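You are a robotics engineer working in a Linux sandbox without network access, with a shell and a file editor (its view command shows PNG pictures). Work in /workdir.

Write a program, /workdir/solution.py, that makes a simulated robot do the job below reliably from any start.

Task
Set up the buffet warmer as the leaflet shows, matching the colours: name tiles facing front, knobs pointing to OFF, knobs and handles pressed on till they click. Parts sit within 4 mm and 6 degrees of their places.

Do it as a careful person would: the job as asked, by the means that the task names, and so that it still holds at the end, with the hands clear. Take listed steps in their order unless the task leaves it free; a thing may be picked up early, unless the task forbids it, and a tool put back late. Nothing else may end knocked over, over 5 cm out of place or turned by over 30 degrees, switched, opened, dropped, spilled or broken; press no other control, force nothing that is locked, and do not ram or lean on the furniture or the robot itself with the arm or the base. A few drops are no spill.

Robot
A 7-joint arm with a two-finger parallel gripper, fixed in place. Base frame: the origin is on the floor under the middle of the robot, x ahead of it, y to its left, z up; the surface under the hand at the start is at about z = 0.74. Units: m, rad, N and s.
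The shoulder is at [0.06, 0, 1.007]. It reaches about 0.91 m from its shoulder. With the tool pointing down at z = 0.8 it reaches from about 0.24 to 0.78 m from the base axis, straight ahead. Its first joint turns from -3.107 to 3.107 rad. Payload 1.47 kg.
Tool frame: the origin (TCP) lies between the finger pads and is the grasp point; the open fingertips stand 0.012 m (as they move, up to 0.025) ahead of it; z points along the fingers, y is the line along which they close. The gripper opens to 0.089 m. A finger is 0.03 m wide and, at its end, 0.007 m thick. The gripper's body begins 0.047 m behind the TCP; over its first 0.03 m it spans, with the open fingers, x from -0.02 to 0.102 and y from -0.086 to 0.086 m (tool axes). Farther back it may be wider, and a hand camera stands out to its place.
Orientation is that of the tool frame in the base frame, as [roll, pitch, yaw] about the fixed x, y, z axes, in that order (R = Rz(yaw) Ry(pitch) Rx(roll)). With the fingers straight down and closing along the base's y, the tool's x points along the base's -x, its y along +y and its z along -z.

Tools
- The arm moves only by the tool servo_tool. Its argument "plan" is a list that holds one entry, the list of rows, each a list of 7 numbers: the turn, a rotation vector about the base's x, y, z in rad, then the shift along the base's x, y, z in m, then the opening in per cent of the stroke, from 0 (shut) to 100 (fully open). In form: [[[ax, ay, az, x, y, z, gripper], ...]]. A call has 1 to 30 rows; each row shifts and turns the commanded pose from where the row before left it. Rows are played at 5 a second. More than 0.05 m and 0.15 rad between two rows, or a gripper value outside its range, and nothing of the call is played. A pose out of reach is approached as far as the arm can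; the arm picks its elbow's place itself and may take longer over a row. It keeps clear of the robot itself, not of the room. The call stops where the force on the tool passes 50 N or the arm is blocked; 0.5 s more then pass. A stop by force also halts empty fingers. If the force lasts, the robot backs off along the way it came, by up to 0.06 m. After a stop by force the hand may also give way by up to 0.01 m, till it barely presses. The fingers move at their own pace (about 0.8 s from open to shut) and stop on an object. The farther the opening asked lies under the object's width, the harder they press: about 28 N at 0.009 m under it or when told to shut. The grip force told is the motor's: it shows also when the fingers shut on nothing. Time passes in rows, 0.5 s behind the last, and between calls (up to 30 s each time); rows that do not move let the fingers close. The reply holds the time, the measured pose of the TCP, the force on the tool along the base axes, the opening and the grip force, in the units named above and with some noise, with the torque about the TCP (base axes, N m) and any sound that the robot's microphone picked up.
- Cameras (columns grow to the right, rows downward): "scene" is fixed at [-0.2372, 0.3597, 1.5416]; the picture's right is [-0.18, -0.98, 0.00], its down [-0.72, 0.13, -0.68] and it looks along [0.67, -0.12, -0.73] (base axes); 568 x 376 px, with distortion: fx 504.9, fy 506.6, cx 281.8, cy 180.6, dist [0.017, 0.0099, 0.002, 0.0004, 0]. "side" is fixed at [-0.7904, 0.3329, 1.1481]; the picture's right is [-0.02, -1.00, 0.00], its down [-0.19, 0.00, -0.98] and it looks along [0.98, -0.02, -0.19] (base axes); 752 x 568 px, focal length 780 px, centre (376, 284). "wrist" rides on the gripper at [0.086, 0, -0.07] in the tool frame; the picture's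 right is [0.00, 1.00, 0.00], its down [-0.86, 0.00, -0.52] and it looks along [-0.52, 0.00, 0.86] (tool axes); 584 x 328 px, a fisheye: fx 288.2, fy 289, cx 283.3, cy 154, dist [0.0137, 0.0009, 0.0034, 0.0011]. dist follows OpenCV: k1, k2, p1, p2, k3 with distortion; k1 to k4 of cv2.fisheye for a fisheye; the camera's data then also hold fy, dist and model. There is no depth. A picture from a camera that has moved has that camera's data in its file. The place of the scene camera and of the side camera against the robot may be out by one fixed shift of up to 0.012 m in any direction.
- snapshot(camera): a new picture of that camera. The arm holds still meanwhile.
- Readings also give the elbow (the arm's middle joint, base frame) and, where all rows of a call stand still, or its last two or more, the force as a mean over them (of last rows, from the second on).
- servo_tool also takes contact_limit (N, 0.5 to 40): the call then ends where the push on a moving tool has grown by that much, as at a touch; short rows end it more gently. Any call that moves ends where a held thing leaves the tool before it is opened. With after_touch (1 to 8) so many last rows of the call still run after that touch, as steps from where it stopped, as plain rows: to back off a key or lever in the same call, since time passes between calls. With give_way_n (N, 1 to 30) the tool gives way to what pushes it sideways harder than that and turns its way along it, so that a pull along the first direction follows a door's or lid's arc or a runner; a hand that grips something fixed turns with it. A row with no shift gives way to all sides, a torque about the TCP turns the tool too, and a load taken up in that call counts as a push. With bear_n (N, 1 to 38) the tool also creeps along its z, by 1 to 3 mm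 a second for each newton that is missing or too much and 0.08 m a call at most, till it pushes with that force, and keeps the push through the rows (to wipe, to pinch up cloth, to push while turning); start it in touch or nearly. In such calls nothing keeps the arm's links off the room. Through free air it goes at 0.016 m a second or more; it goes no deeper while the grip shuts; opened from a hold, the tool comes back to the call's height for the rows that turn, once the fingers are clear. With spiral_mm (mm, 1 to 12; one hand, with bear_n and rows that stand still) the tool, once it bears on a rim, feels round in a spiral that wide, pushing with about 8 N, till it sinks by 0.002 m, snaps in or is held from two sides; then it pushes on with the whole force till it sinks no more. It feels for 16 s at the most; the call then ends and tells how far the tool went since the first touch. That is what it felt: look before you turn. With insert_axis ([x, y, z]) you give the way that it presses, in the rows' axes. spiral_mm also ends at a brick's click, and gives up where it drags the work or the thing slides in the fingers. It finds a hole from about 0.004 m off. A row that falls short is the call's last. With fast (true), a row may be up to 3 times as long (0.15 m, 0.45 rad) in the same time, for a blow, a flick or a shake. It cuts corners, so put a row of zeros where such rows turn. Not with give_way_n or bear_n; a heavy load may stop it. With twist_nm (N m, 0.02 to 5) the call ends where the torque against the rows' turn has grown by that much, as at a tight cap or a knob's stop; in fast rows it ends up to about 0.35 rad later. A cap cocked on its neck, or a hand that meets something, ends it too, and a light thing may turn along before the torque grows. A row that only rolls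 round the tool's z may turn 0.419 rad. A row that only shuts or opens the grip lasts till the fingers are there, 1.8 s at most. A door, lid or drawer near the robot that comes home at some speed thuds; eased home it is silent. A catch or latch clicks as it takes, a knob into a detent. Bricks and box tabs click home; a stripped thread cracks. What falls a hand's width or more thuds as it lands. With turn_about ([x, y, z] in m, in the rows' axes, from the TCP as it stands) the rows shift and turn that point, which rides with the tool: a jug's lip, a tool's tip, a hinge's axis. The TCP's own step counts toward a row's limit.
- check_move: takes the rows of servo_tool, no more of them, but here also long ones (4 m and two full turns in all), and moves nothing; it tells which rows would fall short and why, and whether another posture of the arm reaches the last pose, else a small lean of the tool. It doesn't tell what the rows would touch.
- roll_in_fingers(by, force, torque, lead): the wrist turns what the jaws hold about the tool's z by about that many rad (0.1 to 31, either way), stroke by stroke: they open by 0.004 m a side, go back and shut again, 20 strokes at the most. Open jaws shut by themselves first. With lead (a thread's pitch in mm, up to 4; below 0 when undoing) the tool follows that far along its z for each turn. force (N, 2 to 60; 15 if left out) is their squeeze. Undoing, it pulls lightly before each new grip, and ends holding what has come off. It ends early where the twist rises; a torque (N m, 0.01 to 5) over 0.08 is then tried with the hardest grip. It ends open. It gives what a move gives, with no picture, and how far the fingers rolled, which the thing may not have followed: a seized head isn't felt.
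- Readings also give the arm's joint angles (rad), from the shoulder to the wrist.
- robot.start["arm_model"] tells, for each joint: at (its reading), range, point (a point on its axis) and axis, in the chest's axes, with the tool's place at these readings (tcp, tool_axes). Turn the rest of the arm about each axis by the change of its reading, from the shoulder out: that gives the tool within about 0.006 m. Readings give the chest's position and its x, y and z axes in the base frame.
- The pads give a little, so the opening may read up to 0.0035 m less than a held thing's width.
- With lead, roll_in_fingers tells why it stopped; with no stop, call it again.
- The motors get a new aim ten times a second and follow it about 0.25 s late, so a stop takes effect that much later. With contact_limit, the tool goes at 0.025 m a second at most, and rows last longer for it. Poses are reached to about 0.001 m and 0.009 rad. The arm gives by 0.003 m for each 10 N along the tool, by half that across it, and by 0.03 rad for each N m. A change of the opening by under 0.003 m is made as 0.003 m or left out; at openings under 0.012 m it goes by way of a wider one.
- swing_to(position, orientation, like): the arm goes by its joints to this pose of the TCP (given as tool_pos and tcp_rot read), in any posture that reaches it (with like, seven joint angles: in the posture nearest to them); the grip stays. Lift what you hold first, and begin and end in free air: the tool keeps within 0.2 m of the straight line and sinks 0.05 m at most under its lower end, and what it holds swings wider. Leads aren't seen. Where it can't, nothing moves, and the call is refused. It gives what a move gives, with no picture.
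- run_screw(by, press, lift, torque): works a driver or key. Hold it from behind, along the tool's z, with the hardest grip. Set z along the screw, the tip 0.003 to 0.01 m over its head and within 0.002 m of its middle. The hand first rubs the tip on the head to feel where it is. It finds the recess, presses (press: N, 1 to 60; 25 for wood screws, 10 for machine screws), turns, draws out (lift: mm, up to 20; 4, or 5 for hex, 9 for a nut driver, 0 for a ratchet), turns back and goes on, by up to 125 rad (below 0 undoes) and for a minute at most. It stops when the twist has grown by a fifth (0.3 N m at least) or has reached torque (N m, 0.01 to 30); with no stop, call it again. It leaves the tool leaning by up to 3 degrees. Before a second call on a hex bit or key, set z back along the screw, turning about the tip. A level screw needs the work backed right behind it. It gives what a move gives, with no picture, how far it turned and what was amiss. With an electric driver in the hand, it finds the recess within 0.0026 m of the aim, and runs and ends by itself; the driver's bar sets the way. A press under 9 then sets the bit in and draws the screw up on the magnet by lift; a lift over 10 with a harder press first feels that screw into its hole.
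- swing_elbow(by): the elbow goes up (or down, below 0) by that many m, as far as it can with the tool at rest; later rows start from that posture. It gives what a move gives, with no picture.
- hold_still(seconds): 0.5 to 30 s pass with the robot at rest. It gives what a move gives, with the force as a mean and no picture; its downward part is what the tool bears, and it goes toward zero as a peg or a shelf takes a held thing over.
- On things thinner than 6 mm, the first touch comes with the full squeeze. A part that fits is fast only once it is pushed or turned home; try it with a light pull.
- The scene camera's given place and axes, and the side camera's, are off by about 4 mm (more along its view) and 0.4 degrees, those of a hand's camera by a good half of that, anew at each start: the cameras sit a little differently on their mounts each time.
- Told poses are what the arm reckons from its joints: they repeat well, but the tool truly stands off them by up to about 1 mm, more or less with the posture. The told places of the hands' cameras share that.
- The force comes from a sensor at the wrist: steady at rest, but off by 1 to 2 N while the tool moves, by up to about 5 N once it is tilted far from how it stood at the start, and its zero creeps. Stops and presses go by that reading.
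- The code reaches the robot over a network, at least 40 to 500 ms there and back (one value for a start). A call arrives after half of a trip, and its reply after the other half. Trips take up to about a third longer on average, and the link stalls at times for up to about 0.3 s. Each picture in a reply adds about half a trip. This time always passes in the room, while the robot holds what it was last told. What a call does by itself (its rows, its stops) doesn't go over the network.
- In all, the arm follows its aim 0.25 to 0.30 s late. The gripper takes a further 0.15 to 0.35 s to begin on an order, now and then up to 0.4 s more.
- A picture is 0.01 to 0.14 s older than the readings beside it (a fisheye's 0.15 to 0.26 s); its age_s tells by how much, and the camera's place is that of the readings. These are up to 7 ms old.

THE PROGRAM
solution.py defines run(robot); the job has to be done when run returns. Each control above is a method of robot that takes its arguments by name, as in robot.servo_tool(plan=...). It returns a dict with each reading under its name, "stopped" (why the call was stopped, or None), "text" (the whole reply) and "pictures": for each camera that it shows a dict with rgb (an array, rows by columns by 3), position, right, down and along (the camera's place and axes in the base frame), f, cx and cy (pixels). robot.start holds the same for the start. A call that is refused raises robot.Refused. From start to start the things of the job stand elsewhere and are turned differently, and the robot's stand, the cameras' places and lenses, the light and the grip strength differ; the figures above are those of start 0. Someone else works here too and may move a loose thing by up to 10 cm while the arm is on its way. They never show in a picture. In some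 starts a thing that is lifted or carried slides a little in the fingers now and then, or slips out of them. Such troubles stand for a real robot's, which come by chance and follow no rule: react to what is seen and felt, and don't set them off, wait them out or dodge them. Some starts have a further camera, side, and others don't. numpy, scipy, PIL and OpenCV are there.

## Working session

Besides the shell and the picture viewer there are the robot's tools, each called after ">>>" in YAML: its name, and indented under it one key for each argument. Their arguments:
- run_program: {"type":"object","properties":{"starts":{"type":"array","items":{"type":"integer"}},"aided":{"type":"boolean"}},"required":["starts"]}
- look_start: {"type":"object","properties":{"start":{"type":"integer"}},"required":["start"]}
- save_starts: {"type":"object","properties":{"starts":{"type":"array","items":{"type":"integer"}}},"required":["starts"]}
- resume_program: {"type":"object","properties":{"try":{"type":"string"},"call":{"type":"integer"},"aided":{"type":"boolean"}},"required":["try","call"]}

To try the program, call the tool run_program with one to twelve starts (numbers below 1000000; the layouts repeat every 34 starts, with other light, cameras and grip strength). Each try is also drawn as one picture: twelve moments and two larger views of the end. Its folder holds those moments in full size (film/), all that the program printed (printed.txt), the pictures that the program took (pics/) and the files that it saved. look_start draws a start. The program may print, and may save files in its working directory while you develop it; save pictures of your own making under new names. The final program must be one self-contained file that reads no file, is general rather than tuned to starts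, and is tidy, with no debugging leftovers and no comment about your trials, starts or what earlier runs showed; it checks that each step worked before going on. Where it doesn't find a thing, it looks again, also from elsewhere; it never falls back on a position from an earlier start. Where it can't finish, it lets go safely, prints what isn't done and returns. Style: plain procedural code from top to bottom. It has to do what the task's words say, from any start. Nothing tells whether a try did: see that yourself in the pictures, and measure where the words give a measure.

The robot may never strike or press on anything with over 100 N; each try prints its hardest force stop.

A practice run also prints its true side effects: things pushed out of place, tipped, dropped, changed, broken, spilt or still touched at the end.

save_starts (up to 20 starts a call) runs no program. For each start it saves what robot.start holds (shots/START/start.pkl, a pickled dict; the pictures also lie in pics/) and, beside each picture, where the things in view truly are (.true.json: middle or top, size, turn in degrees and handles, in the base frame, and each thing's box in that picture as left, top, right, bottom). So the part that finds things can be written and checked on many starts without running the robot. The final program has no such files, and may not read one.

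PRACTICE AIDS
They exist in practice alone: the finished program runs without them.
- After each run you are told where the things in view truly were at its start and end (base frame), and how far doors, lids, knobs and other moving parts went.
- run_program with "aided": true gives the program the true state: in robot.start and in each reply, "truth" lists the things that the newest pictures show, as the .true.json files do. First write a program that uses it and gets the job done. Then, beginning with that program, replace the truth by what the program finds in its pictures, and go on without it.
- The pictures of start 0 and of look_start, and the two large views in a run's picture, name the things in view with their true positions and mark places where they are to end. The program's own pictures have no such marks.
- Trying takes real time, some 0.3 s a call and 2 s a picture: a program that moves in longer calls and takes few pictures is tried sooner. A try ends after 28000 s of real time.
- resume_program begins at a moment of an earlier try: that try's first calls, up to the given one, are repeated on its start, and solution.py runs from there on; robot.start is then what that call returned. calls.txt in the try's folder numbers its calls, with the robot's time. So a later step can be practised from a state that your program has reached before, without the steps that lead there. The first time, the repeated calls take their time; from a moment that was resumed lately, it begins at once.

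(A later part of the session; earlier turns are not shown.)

```bash
cd /workdir; for s in 3 6 12 19 17; do echo "=== $s"; cut -c1-260 runs/016_start$s/log.txt | head -60; done; ls runs/016_start3
```

```text
=== 3
t63 known warmer:0.00 table:0.00 leaflet:0.00 crock:0.53 crock:0.72 crock:0.74 lid:1.29 lid:1.28 lid:1.26 spoon:1.15 spoon:1.09 spoon:1.08 tile:1.02 tile:1.07 tile:1.20 handle:1.10 handle:1.07 knob:1.32 knob:1.11 knob:0.97 mount [ 3.4 -1.   1.2] r[ 0.1 -0.   0
    v11 fit handle 0.57 d [-0.2  1.6  0. ] t [ 0.  0. -0.] [  49.3 -173.3    0. ] r[  0.    0.  170.5] [56.9 56.4 56.6]
      shows 0.39
t101 TAKE handle None cost 0.2 w17 grip z [ 0.  0. -1.] x [-1.  0. -0.] at [  49.3 -173.3    0. ] r[  0.    0.  170.5] [ 0.5  0.2 -0.   2.2  0.   0.8  1.5]
    v12 fit handle 0.52 d [-0.2 -1.6  0. ] t [ 0.  0. -0.] [  49.2 -174.9    0. ] r[  0.    0.  170.5] [52.2 52.4 52.1]
      shows 0.31
    t120 play {} asked [0. 0. 0.] went [ 0.3  0.  -0.1] F [ 0.1 -0.2  0.1] gap 17.5 |  
    v13 fit handle 0.36 d [-0.1  0.  -0.2] t [-0.  0. -0.] in hand
      slid [-0.1 -0.  -0.2]
    v13 fit warmer 0.93 d [ 0.5 -0.2  0.2] t [ 0.  0. -0.] [-0.  0.  0.] r[0. 0. 0.]
      above 0.2 F [0.2 0.  0.9] off [0.5 0. ]
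    t140 play {'bear_n': 8, 'insert_axis': [0, 0, -1]} asked [0. 0. 0.] went [-0.1  1.   0.2] F [-0.7 -1.1  7.5] gap 17.5 |  
    t142 play {'bear_n': 13, 'insert_axis': [0, 0, -1]} asked [-0.1 -0.2  0. ] went [ 0.1  0.2 -0.1] F [-2.5 -3.6 13.2] gap 17.5 |  
    t144 play {'bear_n': 17, 'insert_axis': [0, 0, -1]} asked [-0.4 -0.5  0. ] went [ 0.  -0.7 -1.4] F [-2.2 -4.  15.7] gap 17.5 |  heard: snap
    v14 SITS handle None True 0.55 [0.3 0.6 0.2] [-0.  -0.2 -0.2]
    v15 fit handle 0.56 d [-0.4 -0.2  0. ] t [ 0.  0. -0.] [ 184.3 -216.6    9.4] r[  30.2 -109.9 -109.9] [56.4 53.6 56.5]
      shows 0.64
    v16 fit handle 0.60 d [0.6 0.7 0. ] t [-0.   0.   0.1] [ 184.8 -215.8    9.4] r[  30.3 -109.9 -109.9] [59.5 59.4 58.1]
      shows 0.58
t160 TAKE handle None cost 2.6 w16 grip z [-0. -1. -0.] x [ 1. -0.  0.] at [ 184.8 -215.8    9.4] r[  30.3 -109.9 -109.9] [ 0.1  0.3  0.2  2.1 -0.1  0.8 -2.5]
    v17 fit handle 0.62 d [0.4 0.5 0. ] t [0.  0.  0.1] [ 185.2 -215.3    9.4] r[  30.4 -109.8 -109.8] [62.2 61.8 61.9]
      shows 0.63
    t178 play {} asked [0. 0. 0.] went [0. 0. 0.] F [0.3 0.1 0.2] gap 16.3 |  
    v18 fit handle 0.33 d [ 0.1 -0.   0. ] t [ 0.  0. -0.] in hand
      slid [ 0.1 -0.   0. ]
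      above -0.8 F [ 0.1 -0.1  0.7] off [0.4 0.1]
    v19 fit handle 0.44 d [0.5 0.5 0. ] t [ 0.   0.  -0.1] [40.   0.5 85.5] r[69.3 69.2 69.2] [44.1 43.9 43.9]
      shows 0.48
t205 TAKE handle None cost 5.4 w18 grip z [-0.  -0.9 -0.4] x [-0.  -0.4  0.9] at [40.   0.5 85.5] r[69.3 69.2 69.2] [0.3 0.7 0.1 1.2 0.4 1.4 1.1]
    v20 fit handle 0.37 d [0. 0. 0.] t [ 0.   0.  -0.2] [40.   0.5 85.5] r[69.4 69.1 69.1] [37.4 37.3 36.9]
      shows 0.40
    t219 play {} asked [0. 0. 0.] went [0.1 0.  0.1] F [0.  1.  0.6] gap 19.9 |  
    v21 fit handle 0.30 d [-0.1  0.   0. ] t [-0.  0. -0.] in hand
      slid [-0.1 -0.   0. ]
      above -2.5 F [ 2.6 -1.4 -0.6] off [ 0.1 -0. ]
    v22 fit handle 0.00 d [ 0.1 -0.1  0. ] t [-0.   0.  -0.5] [62.6 -0.1 76. ] r[ 0.   0.  72.3] [0.  1.4 0.1]
      shows 0.02
a handle: it is not where it was
t394 known warmer:0.00 table:0.00 leaflet:0.00 crock:0.53 crock:0.72 crock:0.74 lid:1.29 lid:1.28 lid:1.26 spoon:1.15 spoon:1.09 spoon:1.08 tile:1.02 tile:1.07 tile:1.20 handle:1.07 knob:1.32 knob:1.11 knob:0.97 mount [ 3.4 -1.   1.2] r[ 0.1 -0.   0.1]
a handle: it was not found
a handle: it was not found
a handle: it was not found
a handle: it was not found
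=== 6
t54 known warmer:0.00 table:0.00 leaflet:0.00 crock:0.51 crock:0.66 crock:0.67 lid:1.24 lid:1.22 lid:1.22 spoon:1.08 spoon:1.13 spoon:1.20 tile:1.12 tile:1.03 tile:0.99 handle:0.88 handle:0.86 knob:1.13 knob:1.12 knob:0.96 mount [-0.3 -0.5  2.6] r[-0.  -0.  -0
    v11 fit handle 0.42 d [-0.4  1.4  0. ] t [ 0.  0. -0.] [   9.1 -179.6    0. ] r[  0.    0.  170.3] [41.8 41.1 42.3]
      shows 0.32
t88 TAKE handle None cost 0.1 w17 grip z [ 0.  0. -1.] x [-1.  0. -0.] at [   9.1 -179.6    0. ] r[  0.    0.  170.3] [ 0.3  0.4 -0.   1.8  0.   0.9  1.2]
    v12 fit handle 0.44 d [-0.3 -1.3  0. ] t [ 0.   0.  -0.3] [   8.8 -180.9    0. ] r[  0.    0.  169.9] [42.1 47.1 47.1]
      shows 0.28
    t107 play {} asked [0. 0. 0.] went [0.  0.1 0. ] F [-0.1  0.  -0.2] gap 17.9 |  
    v13 fit handle 0.37 d [ 0.4 -0.   0.2] t [-0.   0.2 -0. ] in hand
      slid [ 0.4 -0.   3.2]
    v13 fit warmer 0.91 d [-0.5 -0.3 -0. ] t [ 0.  0. -0.] [-0.  0.  0.] r[0. 0. 0.]
      above 1.0 F [-0.3  0.2  0.3] off [0.5 0.5]
    t128 play {'bear_n': 8, 'insert_axis': [0, 0, -1]} asked [0. 0. 0.] went [ 0.1  0.1 -0.2] F [-3.3 -2.3  8. ] gap 17.7 |  
    t129 play {'bear_n': 13, 'insert_axis': [0, 0, -1]} asked [-0.5 -0.4  0. ] went [ 0.   0.  -0.1] F [-5.5 -4.2 13.1] gap 17.9 |  
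    t131 play {'bear_n': 17, 'insert_axis': [0, 0, -1]} asked [-0.8 -0.7  0. ] went [-0.2 -0.2 -0.1] F [-4.7 -3.3 16.1] gap 17.9 |  
    t133 play {'bear_n': 21, 'insert_axis': [0, 0, -1]} asked [-0.7 -0.5  0. ] went [-0.4 -0.3 -0.7] F [-6.2 -4.4 20.2] gap 17.9 |  heard: snap
    v14 SITS handle None True 0.57 [-0.   0.8 -0. ] [-0.   0.2 -0.5]
    v15 fit handle 0.47 d [-0.1  0.3  0. ] t [ 0.  -0.   0.2] [ 129.3 -237.8    9.5] r[ 13.4 120.6 120.6] [47.5 46.8 47.7]
      shows 0.57
    v16 fit handle 0.47 d [ 0.1 -0.7  0. ] t [0. 0. 0.] [ 129.4 -238.5    9.5] r[ 13.4 120.6 120.6] [47.1 47.5 46.8]
      shows 0.59
t148 TAKE handle None cost 2.5 w16 grip z [-0.2 -1.  -0. ] x [-1.   0.2  0. ] at [ 129.4 -238.5    9.5] r[ 13.4 120.6 120.6] [ 0.2  0.6 -0.1  1.7 -0.2  0.8  1.2]
    v17 fit handle 0.50 d [0.1 0.6 0. ] t [ 0.  -0.  -0.7] [ 129.4 -237.9    9.5] r[ 14.1 120.2 120.2] [49.8 49.5 49.3]
      shows 0.52
    t165 play {} asked [0. 0. 0.] went [-0.1  0.9  0.1] F [-0.3  0.   0.1] gap 16.1 |  
    v18 fit handle 0.31 d [0.2 0.  0.1] t [-0. -0. -0.] in hand
      slid [0.2 0.  0.1]
      above -1.4 F [0.  0.3 0.2] off [-0.1  0.3]
    v19 fit handle 0.38 d [0.2 0.6 0. ] t [ 0.   0.  -0.1] [85.7  0.6 85.5] r[ 69.2 -69.4 -69.4] [37.8 37.3 29.2]
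      shows 0.47
t190 TAKE handle None cost 5.9 w18 grip z [-0.  -0.9 -0.4] x [-0.  -0.4  0.9] at [85.7  0.6 85.5] r[ 69.2 -69.4 -69.4] [ 0.5  0.8 -0.1  1.2 -0.4  1.1 -1.8]
    v20 fit handle 0.36 d [0.  0.3 0. ] t [-0.  -0.   0.6] [85.7  0.9 85.5] r[ 69.5 -68.9 -68.9] [35.9 35.2 35.9]
      shows 0.37
    t206 play {} asked [0. 0. 0.] went [-0.1  0.  -0.1] F [-0.4  0.3 -0.2] gap 20.0 |  
    swing refused [ 0.4  0.8  0.1  1.1 -0.6  1.1 -1.7] [ 0.8  0.9 -0.4  1.3 -1.2  0.8  2. ] [761.4 289.5 900. ] it found no way there; nothing moved
    swing refused [ 0.4  0.8  0.1  1.  -0.5  1.2 -1.8] [ 0.8  0.8 -0.4  1.3 -1.2  0.8  1.9] [761.4 289.5 940. ] it found no way there; nothing moved
    swing refused [ 0.4  0.8  0.1  0.9 -0.5  1.3 -1.8] [ 0.8  0.8 -0.3  1.3 -1.1  0.8  1.8] [761.4 289.5 980. ] it found no way there; nothing moved
    swing refused [ 0.4  0.7  0.1  0.8 -0.5  1.5 -1.9] [ 0.8  0.7 -0.3  1.2 -1.   0.9  1.6] [ 761.4  289.5 1070. ] it found no way there; nothing moved
    swing refused [ 0.4  0.7  0.1  0.7 -0.5  1.6 -1.9] [ 0.8  0.7 -0.3  1.1 -1.   1.   1.5] [ 761.4  289.5 1120. ] it found no way there; nothing moved
    swing refused [ 0.4  0.6  0.1  0.7 -0.5  1.7 -2. ] [ 0.7  0.7 -0.3  0.9 -0.9  1.1  1.3] [ 761.4  289.5 1190. ] it found no way there; nothing moved
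a handle: there is no clear way for the arm
a handle: the hand has no room at its place
    v22 fit warmer 0.81 d [0.3 0.2 0. ] t [0. 0. 0.] [-0.  0.  0.] r[0. 0. 0.]
a handle: the hand has no room at its place
    v24 fit warmer 0.82 d [-0.3  0.1  0. ] t [ 0.  0. -0.] [0. 0. 0.] r[ 0.  0. -0.]
    v25 fit handle 0.15 d [-0.1  0.  -0.2] t [-0.  -0.1  0. ] in hand
      slid [-0.1  0.   7.8]
      above 1.5 F [-0.4  0.1 -0.4] off [ 0.5 -0.2]
    v26 fit handle 0.40 d [-3.9 -1.1  0. ] t [ 0.  -0.   1.7] [82.4 -0.2 87.1] r[ 70.3 -67.7 -68. ] [39.9 38.9 39.3]
      shows 0.47
t257 TAKE handle None cost 6.0 w18 grip z [-0.  -0.9 -0.4] x [-0.  -0.4  0.9] at [82.4 -0.2 87.1] r[ 70.3 -67.7 -68. ] [ 0.5  0.7 -0.1  1.2 -0.4  1.  -1.8]
    v27 fit handle 0.35 d [-0.1 -0.1  0. ] t [-0.  -0.  -0.1] [82.3 -0.3 87.1] r[ 70.3 -67.8 -68.1] [35.4 35.5 35.1]
      shows 0.31
    t274 play {} asked [0. 0. 0.] went [-0.1  0.   0.2] F [-0.4  0.1 -0.2] gap 19.5 |  
    swing refused [ 0.4  0.8 -0.   1.1 -0.5  1.  -1.8] [ 0.8  0.9 -0.4  1.3 -1.2  0.8  2. ] [761.6 289.7 900. ] it found no way there; nothing moved
    swing refused [ 0.4  0.8  0.   1.1 -0.4  1.1 -1.8] [ 0.8  0.8 -0.4  1.3 -1.2  0.8  1.9] [761.6 289.7 940. ] it found no way there; nothing moved
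    swing refused [ 0.4  0.8  0.   1.  -0.4  1.2 -1.9] [ 0.8  0.8 -0.3  1.3 -1.1  0.8  1.8] [761.6 289.7 980. ] it found no way there; nothing moved
    swing refused [ 0.4  0.8  0.   0.8 -0.4  1.4 -1.9] [ 0.8  0.7 -0.3  1.3 -1.1  0.8  1.7] [ 761.6  289.7 1020. ] it found no way there; nothing moved
    swing refused [ 0.4  0.8  0.   0.7 -0.4  1.5 -1.9] [ 0.8  0.7 -0.3  1.2 -1.   0.9  1.6] [ 761.6  289.7 1070. ] it found no way there; nothing moved
    swing refused [ 0.4  0.6  0.   0.8 -0.4  1.5 -2. ] [ 0.8  0.7 -0.3  1.1 -1.   1.   1.5] [ 761.6  289.7 1120. ] it found no way there; nothing moved
    swing refused [ 0.5  0.5  0.   0.8 -0.4  1.6 -2. ] [ 0.7  0.7 -0.3  0.9 -0.9  1.1  1.3] [ 761.6  289.7 1190. ] it found no way there; nothing moved
=== 12
t58 known warmer:0.00 table:0.00 leaflet:0.00 crock:0.48 crock:0.68 crock:0.75 lid:1.31 lid:1.23 lid:1.23 spoon:1.19 spoon:1.17 spoon:1.22 tile:1.15 tile:1.03 tile:1.12 handle:1.08 handle:0.95 knob:1.11 knob:1.09 knob:0.96 mount [ 1.9  0.9 -1.9] r[ 0.   0.2 -0
    v11 fit handle 0.51 d [ 0.  -1.2  0. ] t [0.  0.  0.4] [ 159.7 -216.5    0. ] r[  0.    0.  166.1] [51.  50.1 49.1]
      shows 0.39
t87 TAKE handle None cost 1.2 w17 grip z [-0.3  0.  -0.9] x [-0.9  0.   0.3] at [ 159.7 -216.5    0. ] r[  0.    0.  166.1] [ 0.4  0.2 -0.1  2.1 -0.5  0.7  1.7]
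    v12 fit handle 0.78 d [-0.1  1.   0. ] t [ 0.   0.  -0.2] [ 159.7 -215.4    0. ] r[  0.    0.  165.9] [78.1 77.8 78.5]
      shows 0.91
    t111 play {} asked [0. 0. 0.] went [0.1 0.  0.1] F [ 0.2  0.  -0.4] gap 18.1 |  
    v13 fit handle 0.47 d [ 0.1  0.  -0.4] t [ 0.  -0.1 -0. ] in hand
      slid [ 0.1  0.  -0.4]
    v13 fit warmer 0.96 d [-0.   0.1  0. ] t [ 0.  0. -0.] [-0.  0.  0.] r[0. 0. 0.]
      above 0.5 F [ 0.  -0.4  0.2] off [0.3 0.6]
    t132 play {'bear_n': 8, 'insert_axis': [0, 0, -1]} asked [0. 0. 0.] went [ 0.2  0.2 -0.2] F [-2.8 -3.5  8. ] gap 18.1 |  
    t134 play {'bear_n': 13, 'insert_axis': [0, 0, -1]} asked [-0.4 -0.5  0. ] went [ 0.4  0.  -0.2] F [-3.7 -3.9 12. ] gap 18.1 |  
    t135 play {'bear_n': 17, 'insert_axis': [0, 0, -1]} asked [-0.6 -0.5  0. ] went [ 0.1  0.1 -0.5] F [-4.4 -5.8 16.7] gap 18.1 |  
    t137 play {'bear_n': 21, 'insert_axis': [0, 0, -1]} asked [-0.7 -0.8  0. ] went [-0.4 -0.1 -0.4] F [-5.  -6.5 21.4] gap 18.1 |  
    t139 play {'bear_n': 25, 'insert_axis': [0, 0, -1]} asked [-0.7 -0.9  0. ] went [-0.1 -0.1 -0.2] F [-5.8 -7.1 24.6] gap 18.1 |  
    t146 play {} asked [0. 0. 0.] went [0.  0.1 0.1] F [-0.1  0.  -0.2] gap 0.0 |  
    t152 play {'bear_n': 10, 'insert_axis': [0, 0, -1]} asked [0. 0. 0.] went [ 1.1  0.7 -0.1] F [-1.4 -1.5 10. ] gap 0.0 |  
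    t154 play {'bear_n': 16, 'insert_axis': [0, 0, -1]} asked [-0.2 -0.2  0. ] went [-0.2  0.1 -0.2] F [-3.3 -3.6 15.4] gap 0.0 |  
    t156 play {'bear_n': 22, 'insert_axis': [0, 0, -1]} asked [-0.5 -0.5  0. ] went [-0.7 -0.7 -0.8] F [-6.5 -7.4 21.9] gap 0.0 |  heard: snap
    v14 SITS handle None True 0.63 [0.7 0.3 0.6] [-0.2 -0.6  0.2]
    v15 fit handle 0.56 d [-0.1 -0.1  0. ] t [0.  0.  0.2] [   4.8 -168.4    9.5] r[87.2 26.  26. ] [56.3 55.2 53.8]
      shows 0.60
    v16 fit handle 0.47 d [-0.5 -0.1  0. ] t [0.  0.  0.1] [   4.4 -168.5    9.5] r[87.2 26.1 26.1] [47.1 47.  44.7]
      shows 0.50
t169 TAKE handle None cost 2.1 w16 grip z [-0. -1. -0.] x [ 1. -0.  0.] at [   4.4 -168.5    9.5] r[87.2 26.1 26.1] [ 0.4  0.2 -0.   2.2  0.   0.7  0.6]
    v17 fit handle 0.38 d [ 0.6 -1.1  0. ] t [-0. -0.  0.] [   4.9 -169.6    9.5] r[87.2 26.1 26.1] [38.2 38.5 37.6]
      shows 0.30
    t184 play {} asked [0. 0. 0.] went [0.3 1.  0.5] F [ 0.1  0.5 -0.2] gap 16.3 |  
    v18 fit handle 0.37 d [-0.2  0.   0.1] t [-0.   0.3 -0. ] in hand
      slid [-0.2 -0.   0.1]
      above -0.3 F [-0.3 -0.2  0. ] off [0.4 0.4]
    v19 fit handle 0.43 d [1.  0.4 0. ] t [ 0. -0. -0.] [40.5  0.4 85.5] r[69.3 69.2 69.2] [43.2 42.7 43.2]
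      shows 0.49
t211 TAKE handle None cost 5.4 w18 grip z [-0.  -0.9 -0.4] x [-0.  -0.4  0.9] at [40.5  0.4 85.5] r[69.3 69.2 69.2] [0.2 0.9 0.1 0.9 0.3 1.6 1. ]
    v20 fit handle 0.39 d [-0.1  0.1  0. ] t [ 0.  -0.  -0.2] [40.4  0.4 85.5] r[69.4 69.1 69.1] [39.2 38.8 39. ]
      shows 0.34
    t228 play {} asked [0. 0. 0.] went [-0.1  0.4  0. ] F [0.2 0.  0. ] gap 20.0 |  
    v21 fit handle 0.28 d [-0.3  0.  -0.1] t [ 0.   0.1 -0. ] in hand
      slid [-0.3  0.  -0.1]
      above -3.2 F [ 0.1 -0.3  1.1] off [0.3 0.2]
    v22 fit handle 0.10 d [2.  0.4 0. ] t [ 0.  -0.   1.8] [-60.5   0.4  76. ] r[   0.    -0.  -105.3] [ 9.6 11.5 11.4]
      shows 0.14
a handle: it is not where it was
t273 known warmer:0.00 table:0.00 leaflet:0.00 crock:0.48 crock:0.68 crock:0.75 lid:1.31 lid:1.23 lid:1.23 spoon:1.19 spoon:1.17 spoon:1.22 tile:1.15 tile:1.03 tile:1.12 handle:0.95 knob:1.11 knob:1.09 knob:0.96 handle:0.60 mount [ 1.9  0.9 -1.9] r[ 0.   0.2 -
    v26 fit handle 0.46 d [-0.2 -0.1  0. ] t [-0.  0.  0.] [-19.8 -13.3  85.5] r[  31.7 -108.9 -108.9] [46.5 40.7 46.2]
      shows 0.49
    v27 fit handle 0.46 d [ 0.3 -0.3  0. ] t [ 0.   0.  -0.1] [-19.5 -13.6  85.5] r[  31.7 -108.9 -108.9] [46.3 41.5 45.2]
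      shows 0.50
t284 TAKE handle None cost 2.5 w16 grip z [-0. -1. -0.] x [ 1. -0.  0.] at [-19.5 -13.6  85.5] r[  31.7 -108.9 -108.9] [ 0.6  0.7  0.   1.2 -0.   1.3 -2.3]
    v28 fit handle 0.37 d [0.2 0.3 0. ] t [ 0.   0.  -0.1] [-19.3 -13.3  85.5] r[  31.6 -109.  -109. ] [36.8 32.8 37. ]
      shows 0.43
    t301 play {} asked [0. 0. 0.] went [-0.4 -0.3  0.1] F [-0.2  0.3  0.5] gap 15.9 |  
    v29 fit handle 0.37 d [-0.4  0.  -0.1] t [0.  0.4 0. ] in hand
      slid [-0.4  0.  -0.1]
      above 0.2 F [0.1 0.4 0. ] off [ 0.8 -0.3]
    v30 fit handle 0.43 d [ 0.  -1.1  0. ] t [-0.   0.   0.3] [39.5 -1.1 85.5] r[69.1 69.5 69.5] [43.4 43.4 43.3]
      shows 0.51
t324 TAKE handle None cost 5.4 w18 grip z [-0.  -0.9 -0.4] x [-0.  -0.4  0.9] at [39.5 -1.1 85.5] r[69.1 69.5 69.5] [0.2 0.9 0.1 0.9 0.3 1.6 1. ]
    v31 fit handle 0.38 d [-0.1 -0.1  0. ] t [ 0.  -0.  -0.3] [39.4 -1.2 85.5] r[69.3 69.3 69.3] [38.3 38.3 38.3]
=== 19
t63 known warmer:0.00 table:0.00 leaflet:0.00 crock:0.51 crock:0.88 crock:0.84 lid:1.34 lid:1.30 lid:1.24 spoon:1.05 spoon:1.01 spoon:1.18 tile:1.00 tile:1.16 tile:1.16 handle:1.08 handle:1.06 knob:1.18 knob:1.14 knob:1.13 mount [0.7 1.  2.4] r[-0.2  0.  -0.1]
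    v11 fit handle 0.45 d [ 0.9 -0.3  0. ] t [0.  0.  1.6] [  39.5 -172.6    0. ] r[0.  0.  7.5] [44.7 43.6 44.4]
      shows 0.35
t97 TAKE handle None cost 0.1 w17 grip z [ 0.  0. -1.] x [-1.  0. -0.] at [  39.5 -172.6    0. ] r[0.  0.  7.5] [ 0.5  0.2 -0.   2.1  0.   0.8  1.2]
    v12 fit handle 0.49 d [-0.4 -0.1  0. ] t [ 0.   0.  -1.7] [  39.  -172.7    0. ] r[0.  0.  5.8] [49.4 49.5 49.1]
      shows 0.25
    t115 play {} asked [0. 0. 0.] went [ 0.   0.  -0.2] F [ 0.2 -0.1 -0.1] gap 17.7 |  
    v13 fit handle 0.39 d [ 0.3 -0.   0.1] t [-0.   0.2 -0. ] in hand
      slid [ 0.3 -0.   3.1]
    v13 fit warmer 0.93 d [-0.1  0.8 -0.1] t [ 0.  0. -0.] [0. 0. 0.] r[ 0.  0. -0.]
      above 10.5 F [0.  0.2 0.6] off [-1.3  0.5]
      above 10.5 F [0.2 0.1 0.4] off [0.3 0.6]
      above 0.6 F [0.1 0.  0.4] off [ 0.2 -0.2]
    t147 play {'bear_n': 8, 'insert_axis': [0, 0, -1]} asked [0. 0. 0.] went [ 0.4 -0.4 -0.1] F [-0.4 -1.2  7.4] gap 17.7 |  
    t149 play {'bear_n': 13, 'insert_axis': [0, 0, -1]} asked [-0.1 -0.2  0. ] went [ 0.2  0.2 -0.2] F [-2.4 -3.3 12.8] gap 17.7 |  
    t151 play {'bear_n': 17, 'insert_axis': [0, 0, -1]} asked [-0.4 -0.5  0. ] went [-0.1  0.1 -0.1] F [-2.8 -5.3 16.4] gap 17.7 |  
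    t153 play {'bear_n': 21, 'insert_axis': [0, 0, -1]} asked [-0.4 -0.8  0. ] went [-0.2 -0.3 -0.8] F [-3.8 -5.2 20.8] gap 17.9 |  heard: snap
    v14 SITS handle None True 0.54 [0.7 0.6 0.2] [-0.1  0.2  0.2]
    v15 fit handle 0.53 d [-0.4 -0.4  0. ] t [ 0.  -0.   1.3] [ 145.  -158.5    9.5] r[89.7  8.2  8.2] [52.9 53.  52.4]
      shows 0.63
    v16 fit handle 0.50 d [-0.2 -0.5  0. ] t [-0.   0.   0.8] [ 144.8 -159.     9.5] r[89.7  8.8  8.8] [50.5 49.4 49.4]
      shows 0.61
t170 TAKE handle None cost 2.8 w16 grip z [-0. -1. -0.] x [ 1. -0.  0.] at [ 144.8 -159.     9.5] r[89.7  8.8  8.8] [ 0.3  0.3 -0.   2.   0.   0.8  0.9]
    v17 fit handle 0.50 d [0.4 0.3 0. ] t [-0.   0.  -2.4] [ 145.2 -158.7    9.5] r[89.8  7.   7. ] [49.6 49.5 49.8]
      shows 0.50
    t187 play {} asked [0. 0. 0.] went [ 0.  -0.1  0. ] F [ 0.  -0.2 -0.1] gap 16.1 |  
    v18 fit handle 0.31 d [0.2 0.  0.1] t [-0.  -0.1 -0. ] in hand
      slid [0.2 0.  0.1]
      above -1.4 F [ 0.  -0.1  0.6] off [ 0.  -0.1]
    v19 fit handle 0.45 d [0.3 0.6 0. ] t [-0.   0.   0.1] [39.8  0.6 85.5] r[69.2 69.4 69.4] [45.3 44.4 45.5]
      shows 0.50
t213 TAKE handle None cost 5.5 w18 grip z [-0.  -0.9 -0.4] x [-0.  -0.4  0.9] at [39.8  0.6 85.5] r[69.2 69.4 69.4] [0.3 0.9 0.1 1.  0.3 1.5 1.1]
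    v20 fit handle 0.39 d [-0.1 -0.1  0. ] t [ 0.  -0.  -0.2] [39.7  0.5 85.5] r[69.3 69.3 69.3] [38.6 38.4 38.5]
      shows 0.35
    t230 play {} asked [0. 0. 0.] went [-0.1  0.  -0.1] F [ 0.4  0.2 -0.1] gap 19.6 |  
    v21 fit handle 0.26 d [0.6 0.  0.3] t [ 0.  -0.3 -0. ] in hand
      slid [ 0.6 -0.   1.3]
      above -3.6 F [0.2 0.2 0.3] off [-0.  -0.2]
    v22 fit handle 0.06 d [-3.3 -4.1  0. ] t [-0.  -0.  -1.1] [-65.8  -4.1  76. ] r[   0.    -0.  -108.3] [4.9 4.6 9. ]
      shows 0.12
a handle: it is not where it was
t397 known warmer:0.00 table:0.00 leaflet:0.00 crock:0.51 crock:0.88 crock:0.84 lid:1.34 lid:1.30 lid:1.24 spoon:1.05 spoon:1.01 spoon:1.18 tile:1.00 tile:1.16 tile:1.16 handle:1.06 knob:1.18 knob:1.14 knob:1.13 mount [0.7 1.  2.4] r[-0.2  0.  -0.1]
a handle: it was not found
a handle: it was not found
a handle: it was not found
a handle: it was not found
=== 17
t53 known warmer:0.00 table:0.00 leaflet:0.00 crock:0.46 crock:0.58 crock:0.61 lid:1.30 lid:1.26 lid:1.23 spoon:1.00 spoon:0.97 spoon:1.05 tile:0.98 tile:1.02 tile:1.04 handle:1.02 handle:0.93 knob:0.99 knob:0.88 knob:0.86 mount [-1.5  1.1 -1. ] r[-0.2  0.  -0
    v11 fit handle 0.54 d [0.1 0.6 0. ] t [0.  0.  0.3] [  55. -163.    0.] r[  -0.    -0.  -179.4] [54.  51.7 54. ]
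      shows 0.47
t86 TAKE handle None cost 1.0 w17 grip z [ 0.5 -0.  -0.9] x [ 0.9 -0.   0.5] at [  55. -163.    0.] r[  -0.    -0.  -179.4] [ 1.   0.3 -0.4  2.1 -0.6  0.8  1.9]
    v12 fit handle 0.65 d [ 0.1 -0.2  0. ] t [ 0.   0.  -0.4] [  55.1 -163.2    0. ] r[  -0.    -0.  -179.8] [65.4 65.5 64.9]
      shows 0.76
    t106 play {} asked [0. 0. 0.] went [ 0.2 -0.3  0.5] F [ 0.3  0.  -0.2] gap 18.0 |  
    v13 fit handle 0.48 d [-0.4  0.   0. ] t [ 0.  -0.1  0. ] in hand
      slid [-0.4  0.   0. ]
    v13 fit warmer 0.92 d [-0.2  0.   0.1] t [0. 0. 0.] [0. 0. 0.] r[0. 0. 0.]
      above -0.2 F [ 0.3 -0.2  0.3] off [0.8 0.4]
    t126 play {'bear_n': 8, 'insert_axis': [0, 0, -1]} asked [0. 0. 0.] went [ 0.4  0.1 -0.1] F [-1.9 -2.9  7.6] gap 18.0 |  
    t128 play {'bear_n': 13, 'insert_axis': [0, 0, -1]} asked [-0.3 -0.4  0. ] went [ 0.1  0.1 -0.4] F [-2.6 -4.  12.3] gap 18.0 |  
    t130 play {'bear_n': 17, 'insert_axis': [0, 0, -1]} asked [-0.4 -0.6  0. ] went [ 0.3  0.1 -0.4] F [-3.6 -4.6 16.5] gap 18.0 |  
    t131 play {'bear_n': 21, 'insert_axis': [0, 0, -1]} asked [-0.6 -0.7  0. ] went [-0.8 -0.9 -1. ] F [-6.  -6.9 20.4] gap 18.0 |  heard: snap
    v14 SITS handle None True 0.69 [0.1 0.1 0.4] [-0.1  0.8  0. ]
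    v15 fit handle 0.44 d [-4.1  0.5  0. ] t [0.  0.  1.2] [ 177.1 -169.5   -0. ] r[0.  0.  5.4] [42.9 46.5 39.1]
      shows 0.03
a handle: it is not where it was
t153 known warmer:0.00 table:0.00 leaflet:0.00 crock:0.46 crock:0.58 crock:0.61 lid:1.30 lid:1.26 lid:1.23 spoon:1.00 spoon:0.97 spoon:1.05 tile:0.98 tile:1.02 tile:1.04 handle:1.02 knob:0.99 knob:0.88 knob:0.86 handle:1.03 mount [-1.5  1.1 -1. ] r[-0.2  0.  -
    v19 fit handle 0.42 d [-4.1  0.8  0. ] t [0.  0.  0.5] [ 177.2 -169.3   -0. ] r[0.  0.  5.6] [41.  44.7 37.1]
      shows 0.07
a handle: it is not where it was
t167 known warmer:0.00 table:0.00 leaflet:0.00 crock:0.46 crock:0.58 crock:0.61 lid:1.30 lid:1.26 lid:1.23 spoon:1.00 spoon:0.97 spoon:1.05 tile:0.98 tile:1.02 tile:1.04 handle:1.02 knob:0.99 knob:0.88 knob:0.86 handle:1.01 mount [-1.5  1.1 -1. ] r[-0.2  0.  -
    v23 fit handle 0.52 d [-0.   1.1  0. ] t [ 0.   0.  -0.8] [ 181.2 -169.1   -0. ] r[0.  0.  3.9] [52.5 51.2 49.3]
      shows 0.26
t172 TAKE handle None cost 3.6 w17 grip z [ 0.2 -0.  -1. ] x [ 1.  -0.   0.2] at [ 181.2 -169.1   -0. ] r[0.  0.  3.9] [ 0.4  0.6 -0.1  1.5 -0.3  1.2  1.2]
    v24 fit handle 0.46 d [ 0.4 -0.5  0. ] t [0.  0.  0.5] [ 181.6 -169.7   -0. ] r[0.  0.  4.4] [46.5 46.4 45.6]
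      shows 0.38
    t196 play {} asked [0. 0. 0.] went [-0.1  0.  -0.7] F [0.2 0.2 0.2] gap 21.2 |  
a handle: the fingers did not get hold of it
t209 known warmer:0.00 table:0.00 leaflet:0.00 crock:0.46 crock:0.58 crock:0.61 lid:1.30 lid:1.26 lid:1.23 spoon:1.00 spoon:0.97 spoon:1.05 tile:0.98 tile:1.02 tile:1.04 handle:1.02 knob:0.99 knob:0.88 knob:0.86 handle:1.03 mount [-1.5  1.1 -1. ] r[-0.2  0.  -
    v28 fit handle 0.42 d [-4.1  0.8  0. ] t [0.  0.  0.3] [ 177.3 -170.    -0. ] r[0.  0.  5.1] [40.9 44.8 39. ]
      shows 0.05
a handle: it is not where it was
t222 known warmer:0.00 table:0.00 leaflet:0.00 crock:0.46 crock:0.58 crock:0.61 lid:1.30 lid:1.26 lid:1.23 spoon:1.00 spoon:0.97 spoon:1.05 tile:0.98 tile:1.02 tile:1.04 handle:1.02 knob:0.99 knob:0.88 knob:0.86 handle:0.95 mount [-1.5  1.1 -1. ] r[-0.2  0.  -
    v32 fit handle 0.38 d [-4.   0.5  0. ] t [0.  0.  0.4] [ 177.7 -169.9   -0. ] r[  -0.    -0.  -175.5] [37.5 36.1 41.3]
      shows 0.04
a handle: it is not where it was
calls.txt
film
film.png
log.txt
pics
printed.txt
solution.py
views.pkl
```

```bash
cd /workdir; cat dev/mshow.py dev/off.py; cd dev; python mshow.py 1.0 1 3 016_start3:20,21,22 016_start19:20,21,22 016_start12:20,21,22
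```

```text
# mshow.py zoom scale cols run:v,v run:v,v ... (n prefix: no outline)
from show import *
m=lib(); z,sc,cols=int(sys.argv[1]),float(sys.argv[2]),int(sys.argv[3]); ims=[]
for arg in sys.argv[4:]:
    run,vs=arg.split(':'); V=load(m,run)
    for k in vs.split(','):
        bare=k[0]=='n'; k=int(k.lstrip('n')); v=ready(m,V[k]); T=[]
        for kind,col,P0,P in v.fits:
            c=[t for t in v.things if t.kind==kind and t.colour==col]
            h=[x for x in c if x.is_held]
            t=h[0] if h else min(c,key=lambda t:np.linalg.norm(t.pose[:3,3]-P0[:3,3])) if c else m.new_thing(kind,P,col)
            t.pose=P
            if not any(t is x for x in T): T.append(t)
        im=overlay(m,v,[] if bare else T,sc)
        if z:
            c=m.project(v,m.carry(T[0].pose,m.part_points(T[0].kind)).mean(0)) if T else np.array([283,200])
            o=(np.clip(c-z/2,0,[584-z,328-z])*sc).astype(int); n=int(z*sc)-1; im=im[o[1]:o[1]+n,o[0]:o[0]+n].copy()
        cv2.putText(im,run.split('start')[-1]+':%d'%k,(3,14),0,.5,(255,255,0),1); ims.append(im)
sheet(ims,cols=cols)
from show import *
def state(m,run,k,layout=None):
    S=m.S; V=load(m,run); v=V[k]; st=start(int(run.split('start')[1])%34); m.load_arm(st); m.S.clicked=False; m.note(st)
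    S.things=v.things; S.held=None; S.mount_error=v.mount_error; S.white=v.white; S.lost_at=None
    for t in S.things:
        if t.kind=='warmer': S.warmer=t
        if t.kind=='table': S.table_top=t; S.back=t.pose[:3,1]
    S.frame=S.warmer.pose; S.tool=v.tool; S.joints=m.postures([v.tool])[0][0]; S.gap=v.gap; return VTraceback (most recent call last):
  File "/workdir/dev/mshow.py", line 3, in <module>
    m=lib(); z,sc,cols=int(sys.argv[1]),float(sys.argv[2]),int(sys.argv[3]); ims=[]
                       ~~~^^^^^^^^^^^^^
ValueError: invalid literal for int() with base 10: '1.0'
```

```bash
cd /workdir/dev; python mshow.py 0 1 3 016_start3:20,21,22 016_start19:20,21,22 016_start12:20,21,22
```

```text
(no output)
```

View /workdir/view/a.png

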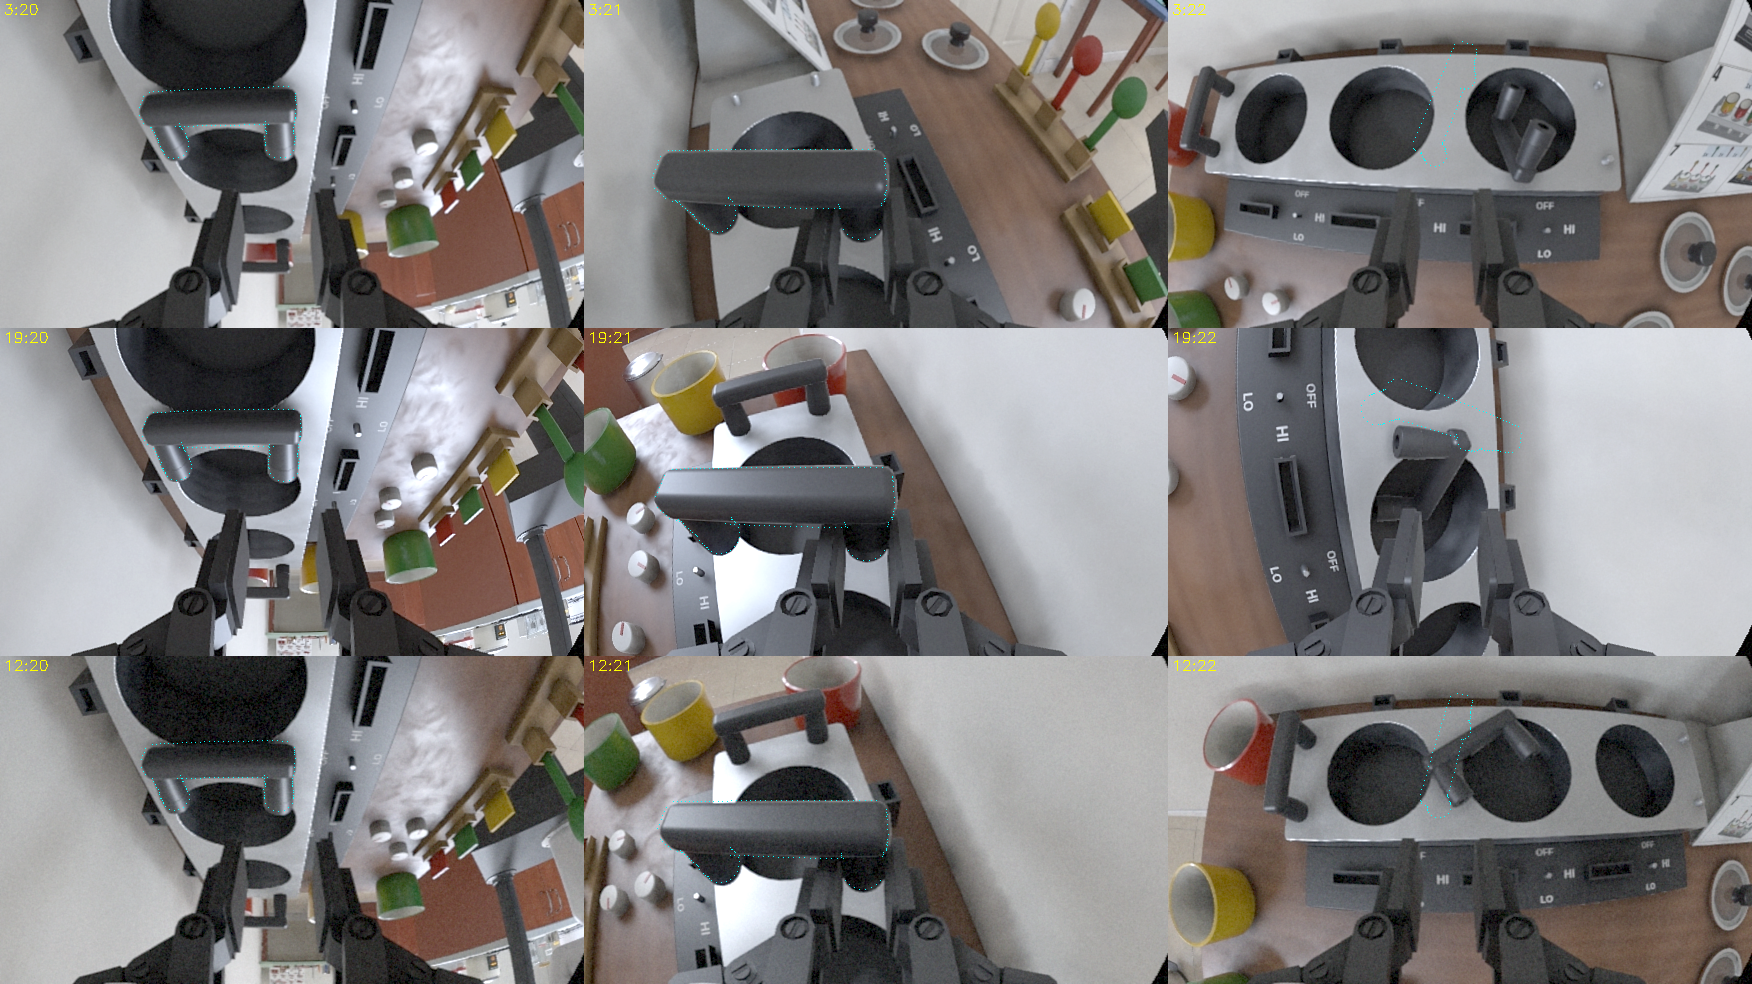

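```bash
cd /workdir; grep -n "" runs/016_start41/log.txt | sed -n '/TAKE spoon green/,$p' | cut -c1-220 | head -70; echo; echo ==== 30; grep -n "" runs/016_start30/log.txt | sed -n '/TAKE spoon red/,$p' | cut -c1-220 | head -70
```

```text
269:t1048 TAKE spoon green cost 0.9 w34 grip z [-0.   0.5 -0.9] x [-0.   0.9  0.5] at [  56.8 -244.4   12.1] r[ 0.   0.  -7.9] [ 0.2 -0.4 -0.2  2.7  0.6  0.5 -1.1]
270:    v81 fit spoon 0.85 d [-0.  0.  0.] t [0.  0.  0.1] [  56.8 -244.3   12.1] r[ 0.   0.  -7.8]
271:      shows 0.49
272:    t1065 play {} asked [0. 0. 0.] went [0. 0. 0.] F [ 0.1 -0.6 -0.1] gap 33.6 |  
273:    v82 fit spoon 0.47 d [ 0.1 -0.   0.2] t [ 0. -0. -0.] in hand
274:      slid [0.1 0.  1.2]
275:      TRUE in hand-est [-1.3 -0.4 -1.7] yaw 15.3 tilt 1
276:    v82 fit warmer 0.65 d [-0.   0.1  0. ] t [0. 0. 0.] [-0.  0.  0.] r[ 0.  0. -0.]
277:      above 33.5 F [ 0.4 -0.3  0.5] off [ 0.1 -0.1]
278:      above 33.8 F [ 0.5 -0.4  0.4] off [0.1 0.3]
279:      above 32.3 F [ 1.  -0.4  0.8] off [0.4 0.6]
280:      above 33.7 F [ 0.3 -0.2  0.3] off [-0.  -0.6]
281:      above 33.7 F [ 0.4 -0.2  0.7] off [0.4 0.4]
282:      above 32.4 F [0.4 0.2 0.1] off [0.3 0.3]
283:      above 33.6 F [0.3 0.1 0.1] off [-1.   0.7]
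284:      above 33.7 F [0.1 0.  0.1] off [0.8 0.2]
285:      above 33.9 F [ 0.2 -0.1  0. ] off [ 0.  -0.1]
286:      above 33.8 F [0.2 0.  0.5] off [-0.1  0.1]
287:      above 33.8 F [0.2 0.  0.3] off [-0.5 -0.6]
288:      above 33.9 F [-0.1  0.  -0.1] off [-0.1 -0.2]
289:      above 33.6 F [ 0.2 -0.3 -0.1] off [ 0.3 -0.2]
290:      above 33.8 F [ 0.3 -0.3  0.5] off [ 0.4 -0.4]
291:      above 32.4 F [-0.1  0.   0.5] off [ 0. -0.]
292:      above 33.2 F [ 0.2 -0.6 -0.6] off [-0.6 -0.3]
293:      above 33.8 F [0.5 0.1 0.1] off [ 0.4 -0.2]
294:      above 33.9 F [ 0.3 -0.5  0.1] off [-0.5  0.4]
295:      above 33.8 F [0.4 0.  0.2] off [ 0.  -0.6]
296:      above 33.6 F [0.4 0.  0.6] off [0.2 0.4]
297:      above 33.9 F [0.1 0.  0. ] off [ 0.2 -0.4]
298:      above 34.0 F [ 0.6  0.1 -0.4] off [0.1 0. ]
299:      above 34.0 F [ 0.5  0.2 -0.1] off [-0.2  0.1]
300:      above 34.0 F [0.2 0.2 0.2] off [0.2 0.1]
301:      above 33.9 F [0.5 0.  0.1] off [-0.  0.]
302:      above 33.9 F [ 0.1  0.2 -0.1] off [-0.3  0.2]
303:      above 34.1 F [ 0.   0.  -0.1] off [-0.3 -0.1]
304:      above 34.0 F [0.1 0.1 0.4] off [-0.3 -0.1]
305:      above 33.8 F [0.1 0.  0.2] off [-0.1 -0.2]
306:      above 32.8 F [ 0.5  0.2 -0.1] off [0.4 0.9]
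307:      above 33.9 F [0.3 0.3 0.2] off [0.2 0.8]
308:      above 34.0 F [-0.1 -0.1  0.1] off [0.3 0.1]
309:      above 34.0 F [0.6 0.  0.2] off [ 0.  -0.9]
310:      above 33.8 F [ 0.2 -0.3  0.1] off [-0.3  0.7]
311:      above 34.1 F [ 0.3 -0.2  0.2] off [ 0.2 -0.9]
312:      above 33.8 F [ 1.1 -0.7  0.1] off [-0.4 -0.4]
313:      above 33.9 F [0.4 0.2 0.3] off [ 0.3 -0.4]
314:green spoon: it does not go into its seat
315:    v84 fit warmer 0.75 d [-0.2 -0.1  0. ] t [0. 0. 0.] [-0.  0.  0.] r[ 0.  0. -0.]
316:    v85 fit spoon 0.14 d [-0.2 -0.  -0.1] t [-0.  -0.1 -0. ] in hand
317:      slid [-0.2 -0.  -0.1]
318:      TRUE in hand-est [-3.1  0.4 -1.7] yaw 20.1 tilt 3
319:    v85 fit warmer 0.66 d [ 0.2  0.1 -0. ] t [0. 0. 0.] [0. 0. 0.] r[ 0.  0. -0.]
320:      above 35.1 F [1.  0.1 0.4] off [0.4 0.2]
321:      above 35.1 F [0.8 0.  0.4] off [ 0.3 -0.4]
322:      above 34.9 F [ 0.4 -0.1 -0.2] off [ 0.5 -0.4]
323:      above 35.0 F [ 0.5 -0.2  0.1] off [-0.  -0.6]
324:      above 34.6 F [ 0.7  0.2 -0.1] off [0.1 0.1]
325:      above 34.9 F [ 0.9 -0.2  0. ] off [ 0.4 -0. ]
326:      above 35.1 F [0.  0.  0.1] off [ 0.4 -0.2]
327:      above 35.1 F [ 0.7 -0.2  0.2] off [ 0.  -0.2]
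328:      above 34.9 F [ 0.5 -0.1  0. ] off [0.2 0.1]
329:      above 35.0 F [ 1.  -0.1  0.3] off [ 0.4 -0.2]
330:      above 35.0 F [ 0.6  0.  -0.1] off [-0.4 -0.1]
331:      above 35.0 F [ 0.3 -0.1  0. ] off [-0.2 -0.2]
332:      above 34.9 F [0.7 0.1 0.2] off [-0.3 -0.3]
333:      above 34.9 F [0.6 0.1 0.5] off [ 0.1 -0.7]
334:      above 34.8 F [ 0.4 -0.4  0.1] off [ 0.6 -0.5]
335:      above 34.9 F [0.2 0.  0.2] off [-0.2  0.3]
336:      above 34.9 F [0.1 0.  0. ] off [-0.3  0.3]
337:      above 35.0 F [ 0.4  0.  -0.1] off [-0.3  0.1]
338:      above 35.0 F [ 0.5  0.2 -0.4] off [-0.5 -0.1]

==== 30
253:t1038 TAKE spoon red cost 3.0 w34 grip z [ 0.   0.5 -0.9] x [-0.  -0.9 -0.5] at [ 104.2 -271.9   12.2] r[ 0.   0.  -4.5] [ 0.  -0.   0.   2.4  0.7  0.5  1.8]
254:    v85 fit spoon 0.83 d [ 0.3 -0.2  0. ] t [0.  0.  1.1] [ 104.4 -272.1   12.2] r[ 0.   0.  -3.5]
255:      shows 0.84
256:    t1059 play {} asked [0. 0. 0.] went [ 0.4 -0.5  0.3] F [0.  0.3 0.4] gap 33.7 |  
257:    v86 fit spoon 0.51 d [-0.2 -0.   0.3] t [ 0.  -0.1  0. ] in hand
258:      slid [-0.2 -0.   0.3]
259:      TRUE in hand-est [-1.4 -1.6 -0.1] yaw -0.1 tilt 0
260:    v86 fit warmer 0.86 d [ 0.  -1.2 -0.1] t [ 0.   0.  -0.1] [ 0. -0.  0.] r[0. 0. 0.]
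261:      above 31.7 F [0.2 0.1 1.1] off [0.3 0.3]
262:      above 34.1 F [0.  0.3 0.8] off [ 0.6 -0.1]
263:      above 31.8 F [0.5 0.5 0.7] off [0.3 0.6]
264:      above 33.8 F [0.1 0.  0.7] off [-0.1  0.3]
265:      above 31.7 F [0.6 0.5 0.6] off [ 0.4 -0.5]
266:      above 34.0 F [0.2 0.4 0.7] off [ 0.1 -0.3]
267:      above 34.1 F [0.  0.4 0.9] off [ 0.4 -0.1]
268:      above 33.9 F [0.1 0.4 0.8] off [ 0.1 -0.4]
269:      above 33.9 F [0.2 0.4 0.9] off [ 0.2 -0.1]
270:      above 33.8 F [0.1 0.3 1. ] off [-0.1 -0.5]
271:      above 31.6 F [0.7 0.3 0.9] off [-0.4  0. ]
272:      above 33.8 F [-0.1  0.3  0.7] off [0.2 0.3]
273:      above 34.2 F [0.1 0.3 0.8] off [0.1 0.6]
274:      above 34.3 F [0.  0.3 0.9] off [ 0.7 -0.5]
275:      above 34.1 F [0.1 0.4 0.8] off [-0.3  0. ]
276:      above 34.3 F [0.3 0.3 0.9] off [0.2 0.2]
277:      above 34.2 F [0.3 0.4 1. ] off [-0.2  0. ]
278:      above 34.2 F [0.2 0.4 0.9] off [0.4 0.4]
279:      above 34.2 F [0.2 0.1 0.6] off [0.3 0.2]
280:      above 34.1 F [0.2 0.4 1. ] off [-0.6 -0.1]
281:      above 34.0 F [0.2 0.3 1. ] off [-0.4  0. ]
282:      above 31.7 F [0.1 0.6 1. ] off [-0.3  0.9]
283:      above 31.8 F [0.4 0.3 0.8] off [-0.4  0.4]
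284:      above 34.3 F [0.3 0.4 1. ] off [-0.5  0.7]
285:      above 34.2 F [0.4 0.4 0.9] off [-0.2 -0. ]
286:      above 34.1 F [0.3 0.2 1. ] off [-0.6 -0.1]
287:      above 34.1 F [0.3 0.3 1.2] off [0.1 0.2]
288:      above 34.0 F [0.2 0.3 1. ] off [0.7 0.2]
289:      above 34.0 F [0.4 0.1 0.9] off [-0.3  0.1]
290:      above 34.1 F [0.1 0.3 0.6] off [0.3 0.4]
291:      above 34.3 F [0.3 0.2 0.9] off [0.5 0.3]
292:      above 34.2 F [0.4 0.2 1. ] off [ 0.1 -0.1]
293:      above 34.1 F [0.2 0.2 0.7] off [0.2 0.2]
294:      above 34.2 F [0.1 0.1 0.9] off [-0.2 -0.1]
295:      above 34.0 F [0.4 0.3 1. ] off [-0.3  0.5]
296:      above 34.2 F [0.2 0.3 0.8] off [0.1 0.6]
297:      above 33.9 F [0.2 0.5 0.8] off [ 0.3 -0.4]
298:red spoon: it does not go into its seat
299:    v88 fit warmer 0.70 d [-0.6 -0.1  0. ] t [0. 0. 0.] [ 0. -0.  0.] r[ 0.  0. -0.]
300:    swing refused [ 0.1  0.3  0.2  1.7  0.3  0.7 -0.7] [ 0.6  0.7 -0.2  1.1  0.4  0.9  2.6] [ 716.6  394.5 1020. ] it found no way there; nothing moved
301:    swing refused [ 0.1  0.3  0.2  1.6  0.3  0.8 -0.7] [ 0.6  0.7 -0.2  1.   0.3  1.   2.7] [ 703.7  386.7 1070. ] it found no way there; nothing moved
302:    swing refused [ 0.1  0.3  0.2  1.5  0.3  0.9 -0.6] [ 0.6  0.6 -0.2  0.9  0.3  1.1  2.7] [ 690.9  379.  1120. ] it found no way there; nothing moved
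303:    swing refused [ 0.1  0.3  0.2  1.2  0.2  1.1 -0.6] [ 0.6  0.6 -0.2  0.7  0.3  1.3  2.7] [ 672.9  368.2 1190. ] it found no way there; nothing moved
304:red spoon: there is no clear way for the arm
305:    v90 fit warmer 0.71 d [ 0.2 -0.4  0. ] t [0. 0. 0.] [-0.  0.  0.] r[ 0.  0. -0.]
306:    v91 fit spoon 0.61 d [-0.  -0.  -0.1] t [ 0.  0. -0.] in hand
307:      slid [-0.  -0.  -0.1]
308:      TRUE in hand-est [-2.1 -0.3  0.2] yaw 14.4 tilt 3
309:      above 28.9 F [0.1 0.1 1.1] off [0.1 0.3]
310:      above 29.1 F [0.2 0.1 0.9] off [ 0.4 -0.1]
311:      above 29.0 F [0.1 0.1 0.9] off [ 0.7 -0.4]
312:      above 28.9 F [0.  0.2 0.8] off [0.1 0.7]
313:      above 29.2 F [-0.1  0.   1.1] off [-0.   0.1]
314:      above 26.9 F [0.2 0.6 0.8] off [ 0.2 -0.3]
315:      above 26.6 F [0.1 0.2 0.7] off [-0.2  0.2]
316:      above 28.9 F [0.  0.2 0.7] off [0.2 0.1]
317:      above 28.8 F [0.1 0.2 0.6] off [-0.2 -0.2]
318:      above 29.1 F [-0.3  0.1  0.9] off [-0.3  0.9]
319:      above 29.1 F [0.  0.2 0.7] off [ 0.3 -0.2]
320:      above 28.9 F [0.2 0.3 0.8] off [ 0.  -0.3]
321:      above 29.0 F [-0.1  0.1  0.7] off [0.3 0.8]
322:      above 29.2 F [-0.2  0.   1. ] off [0.2 0. ]
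```

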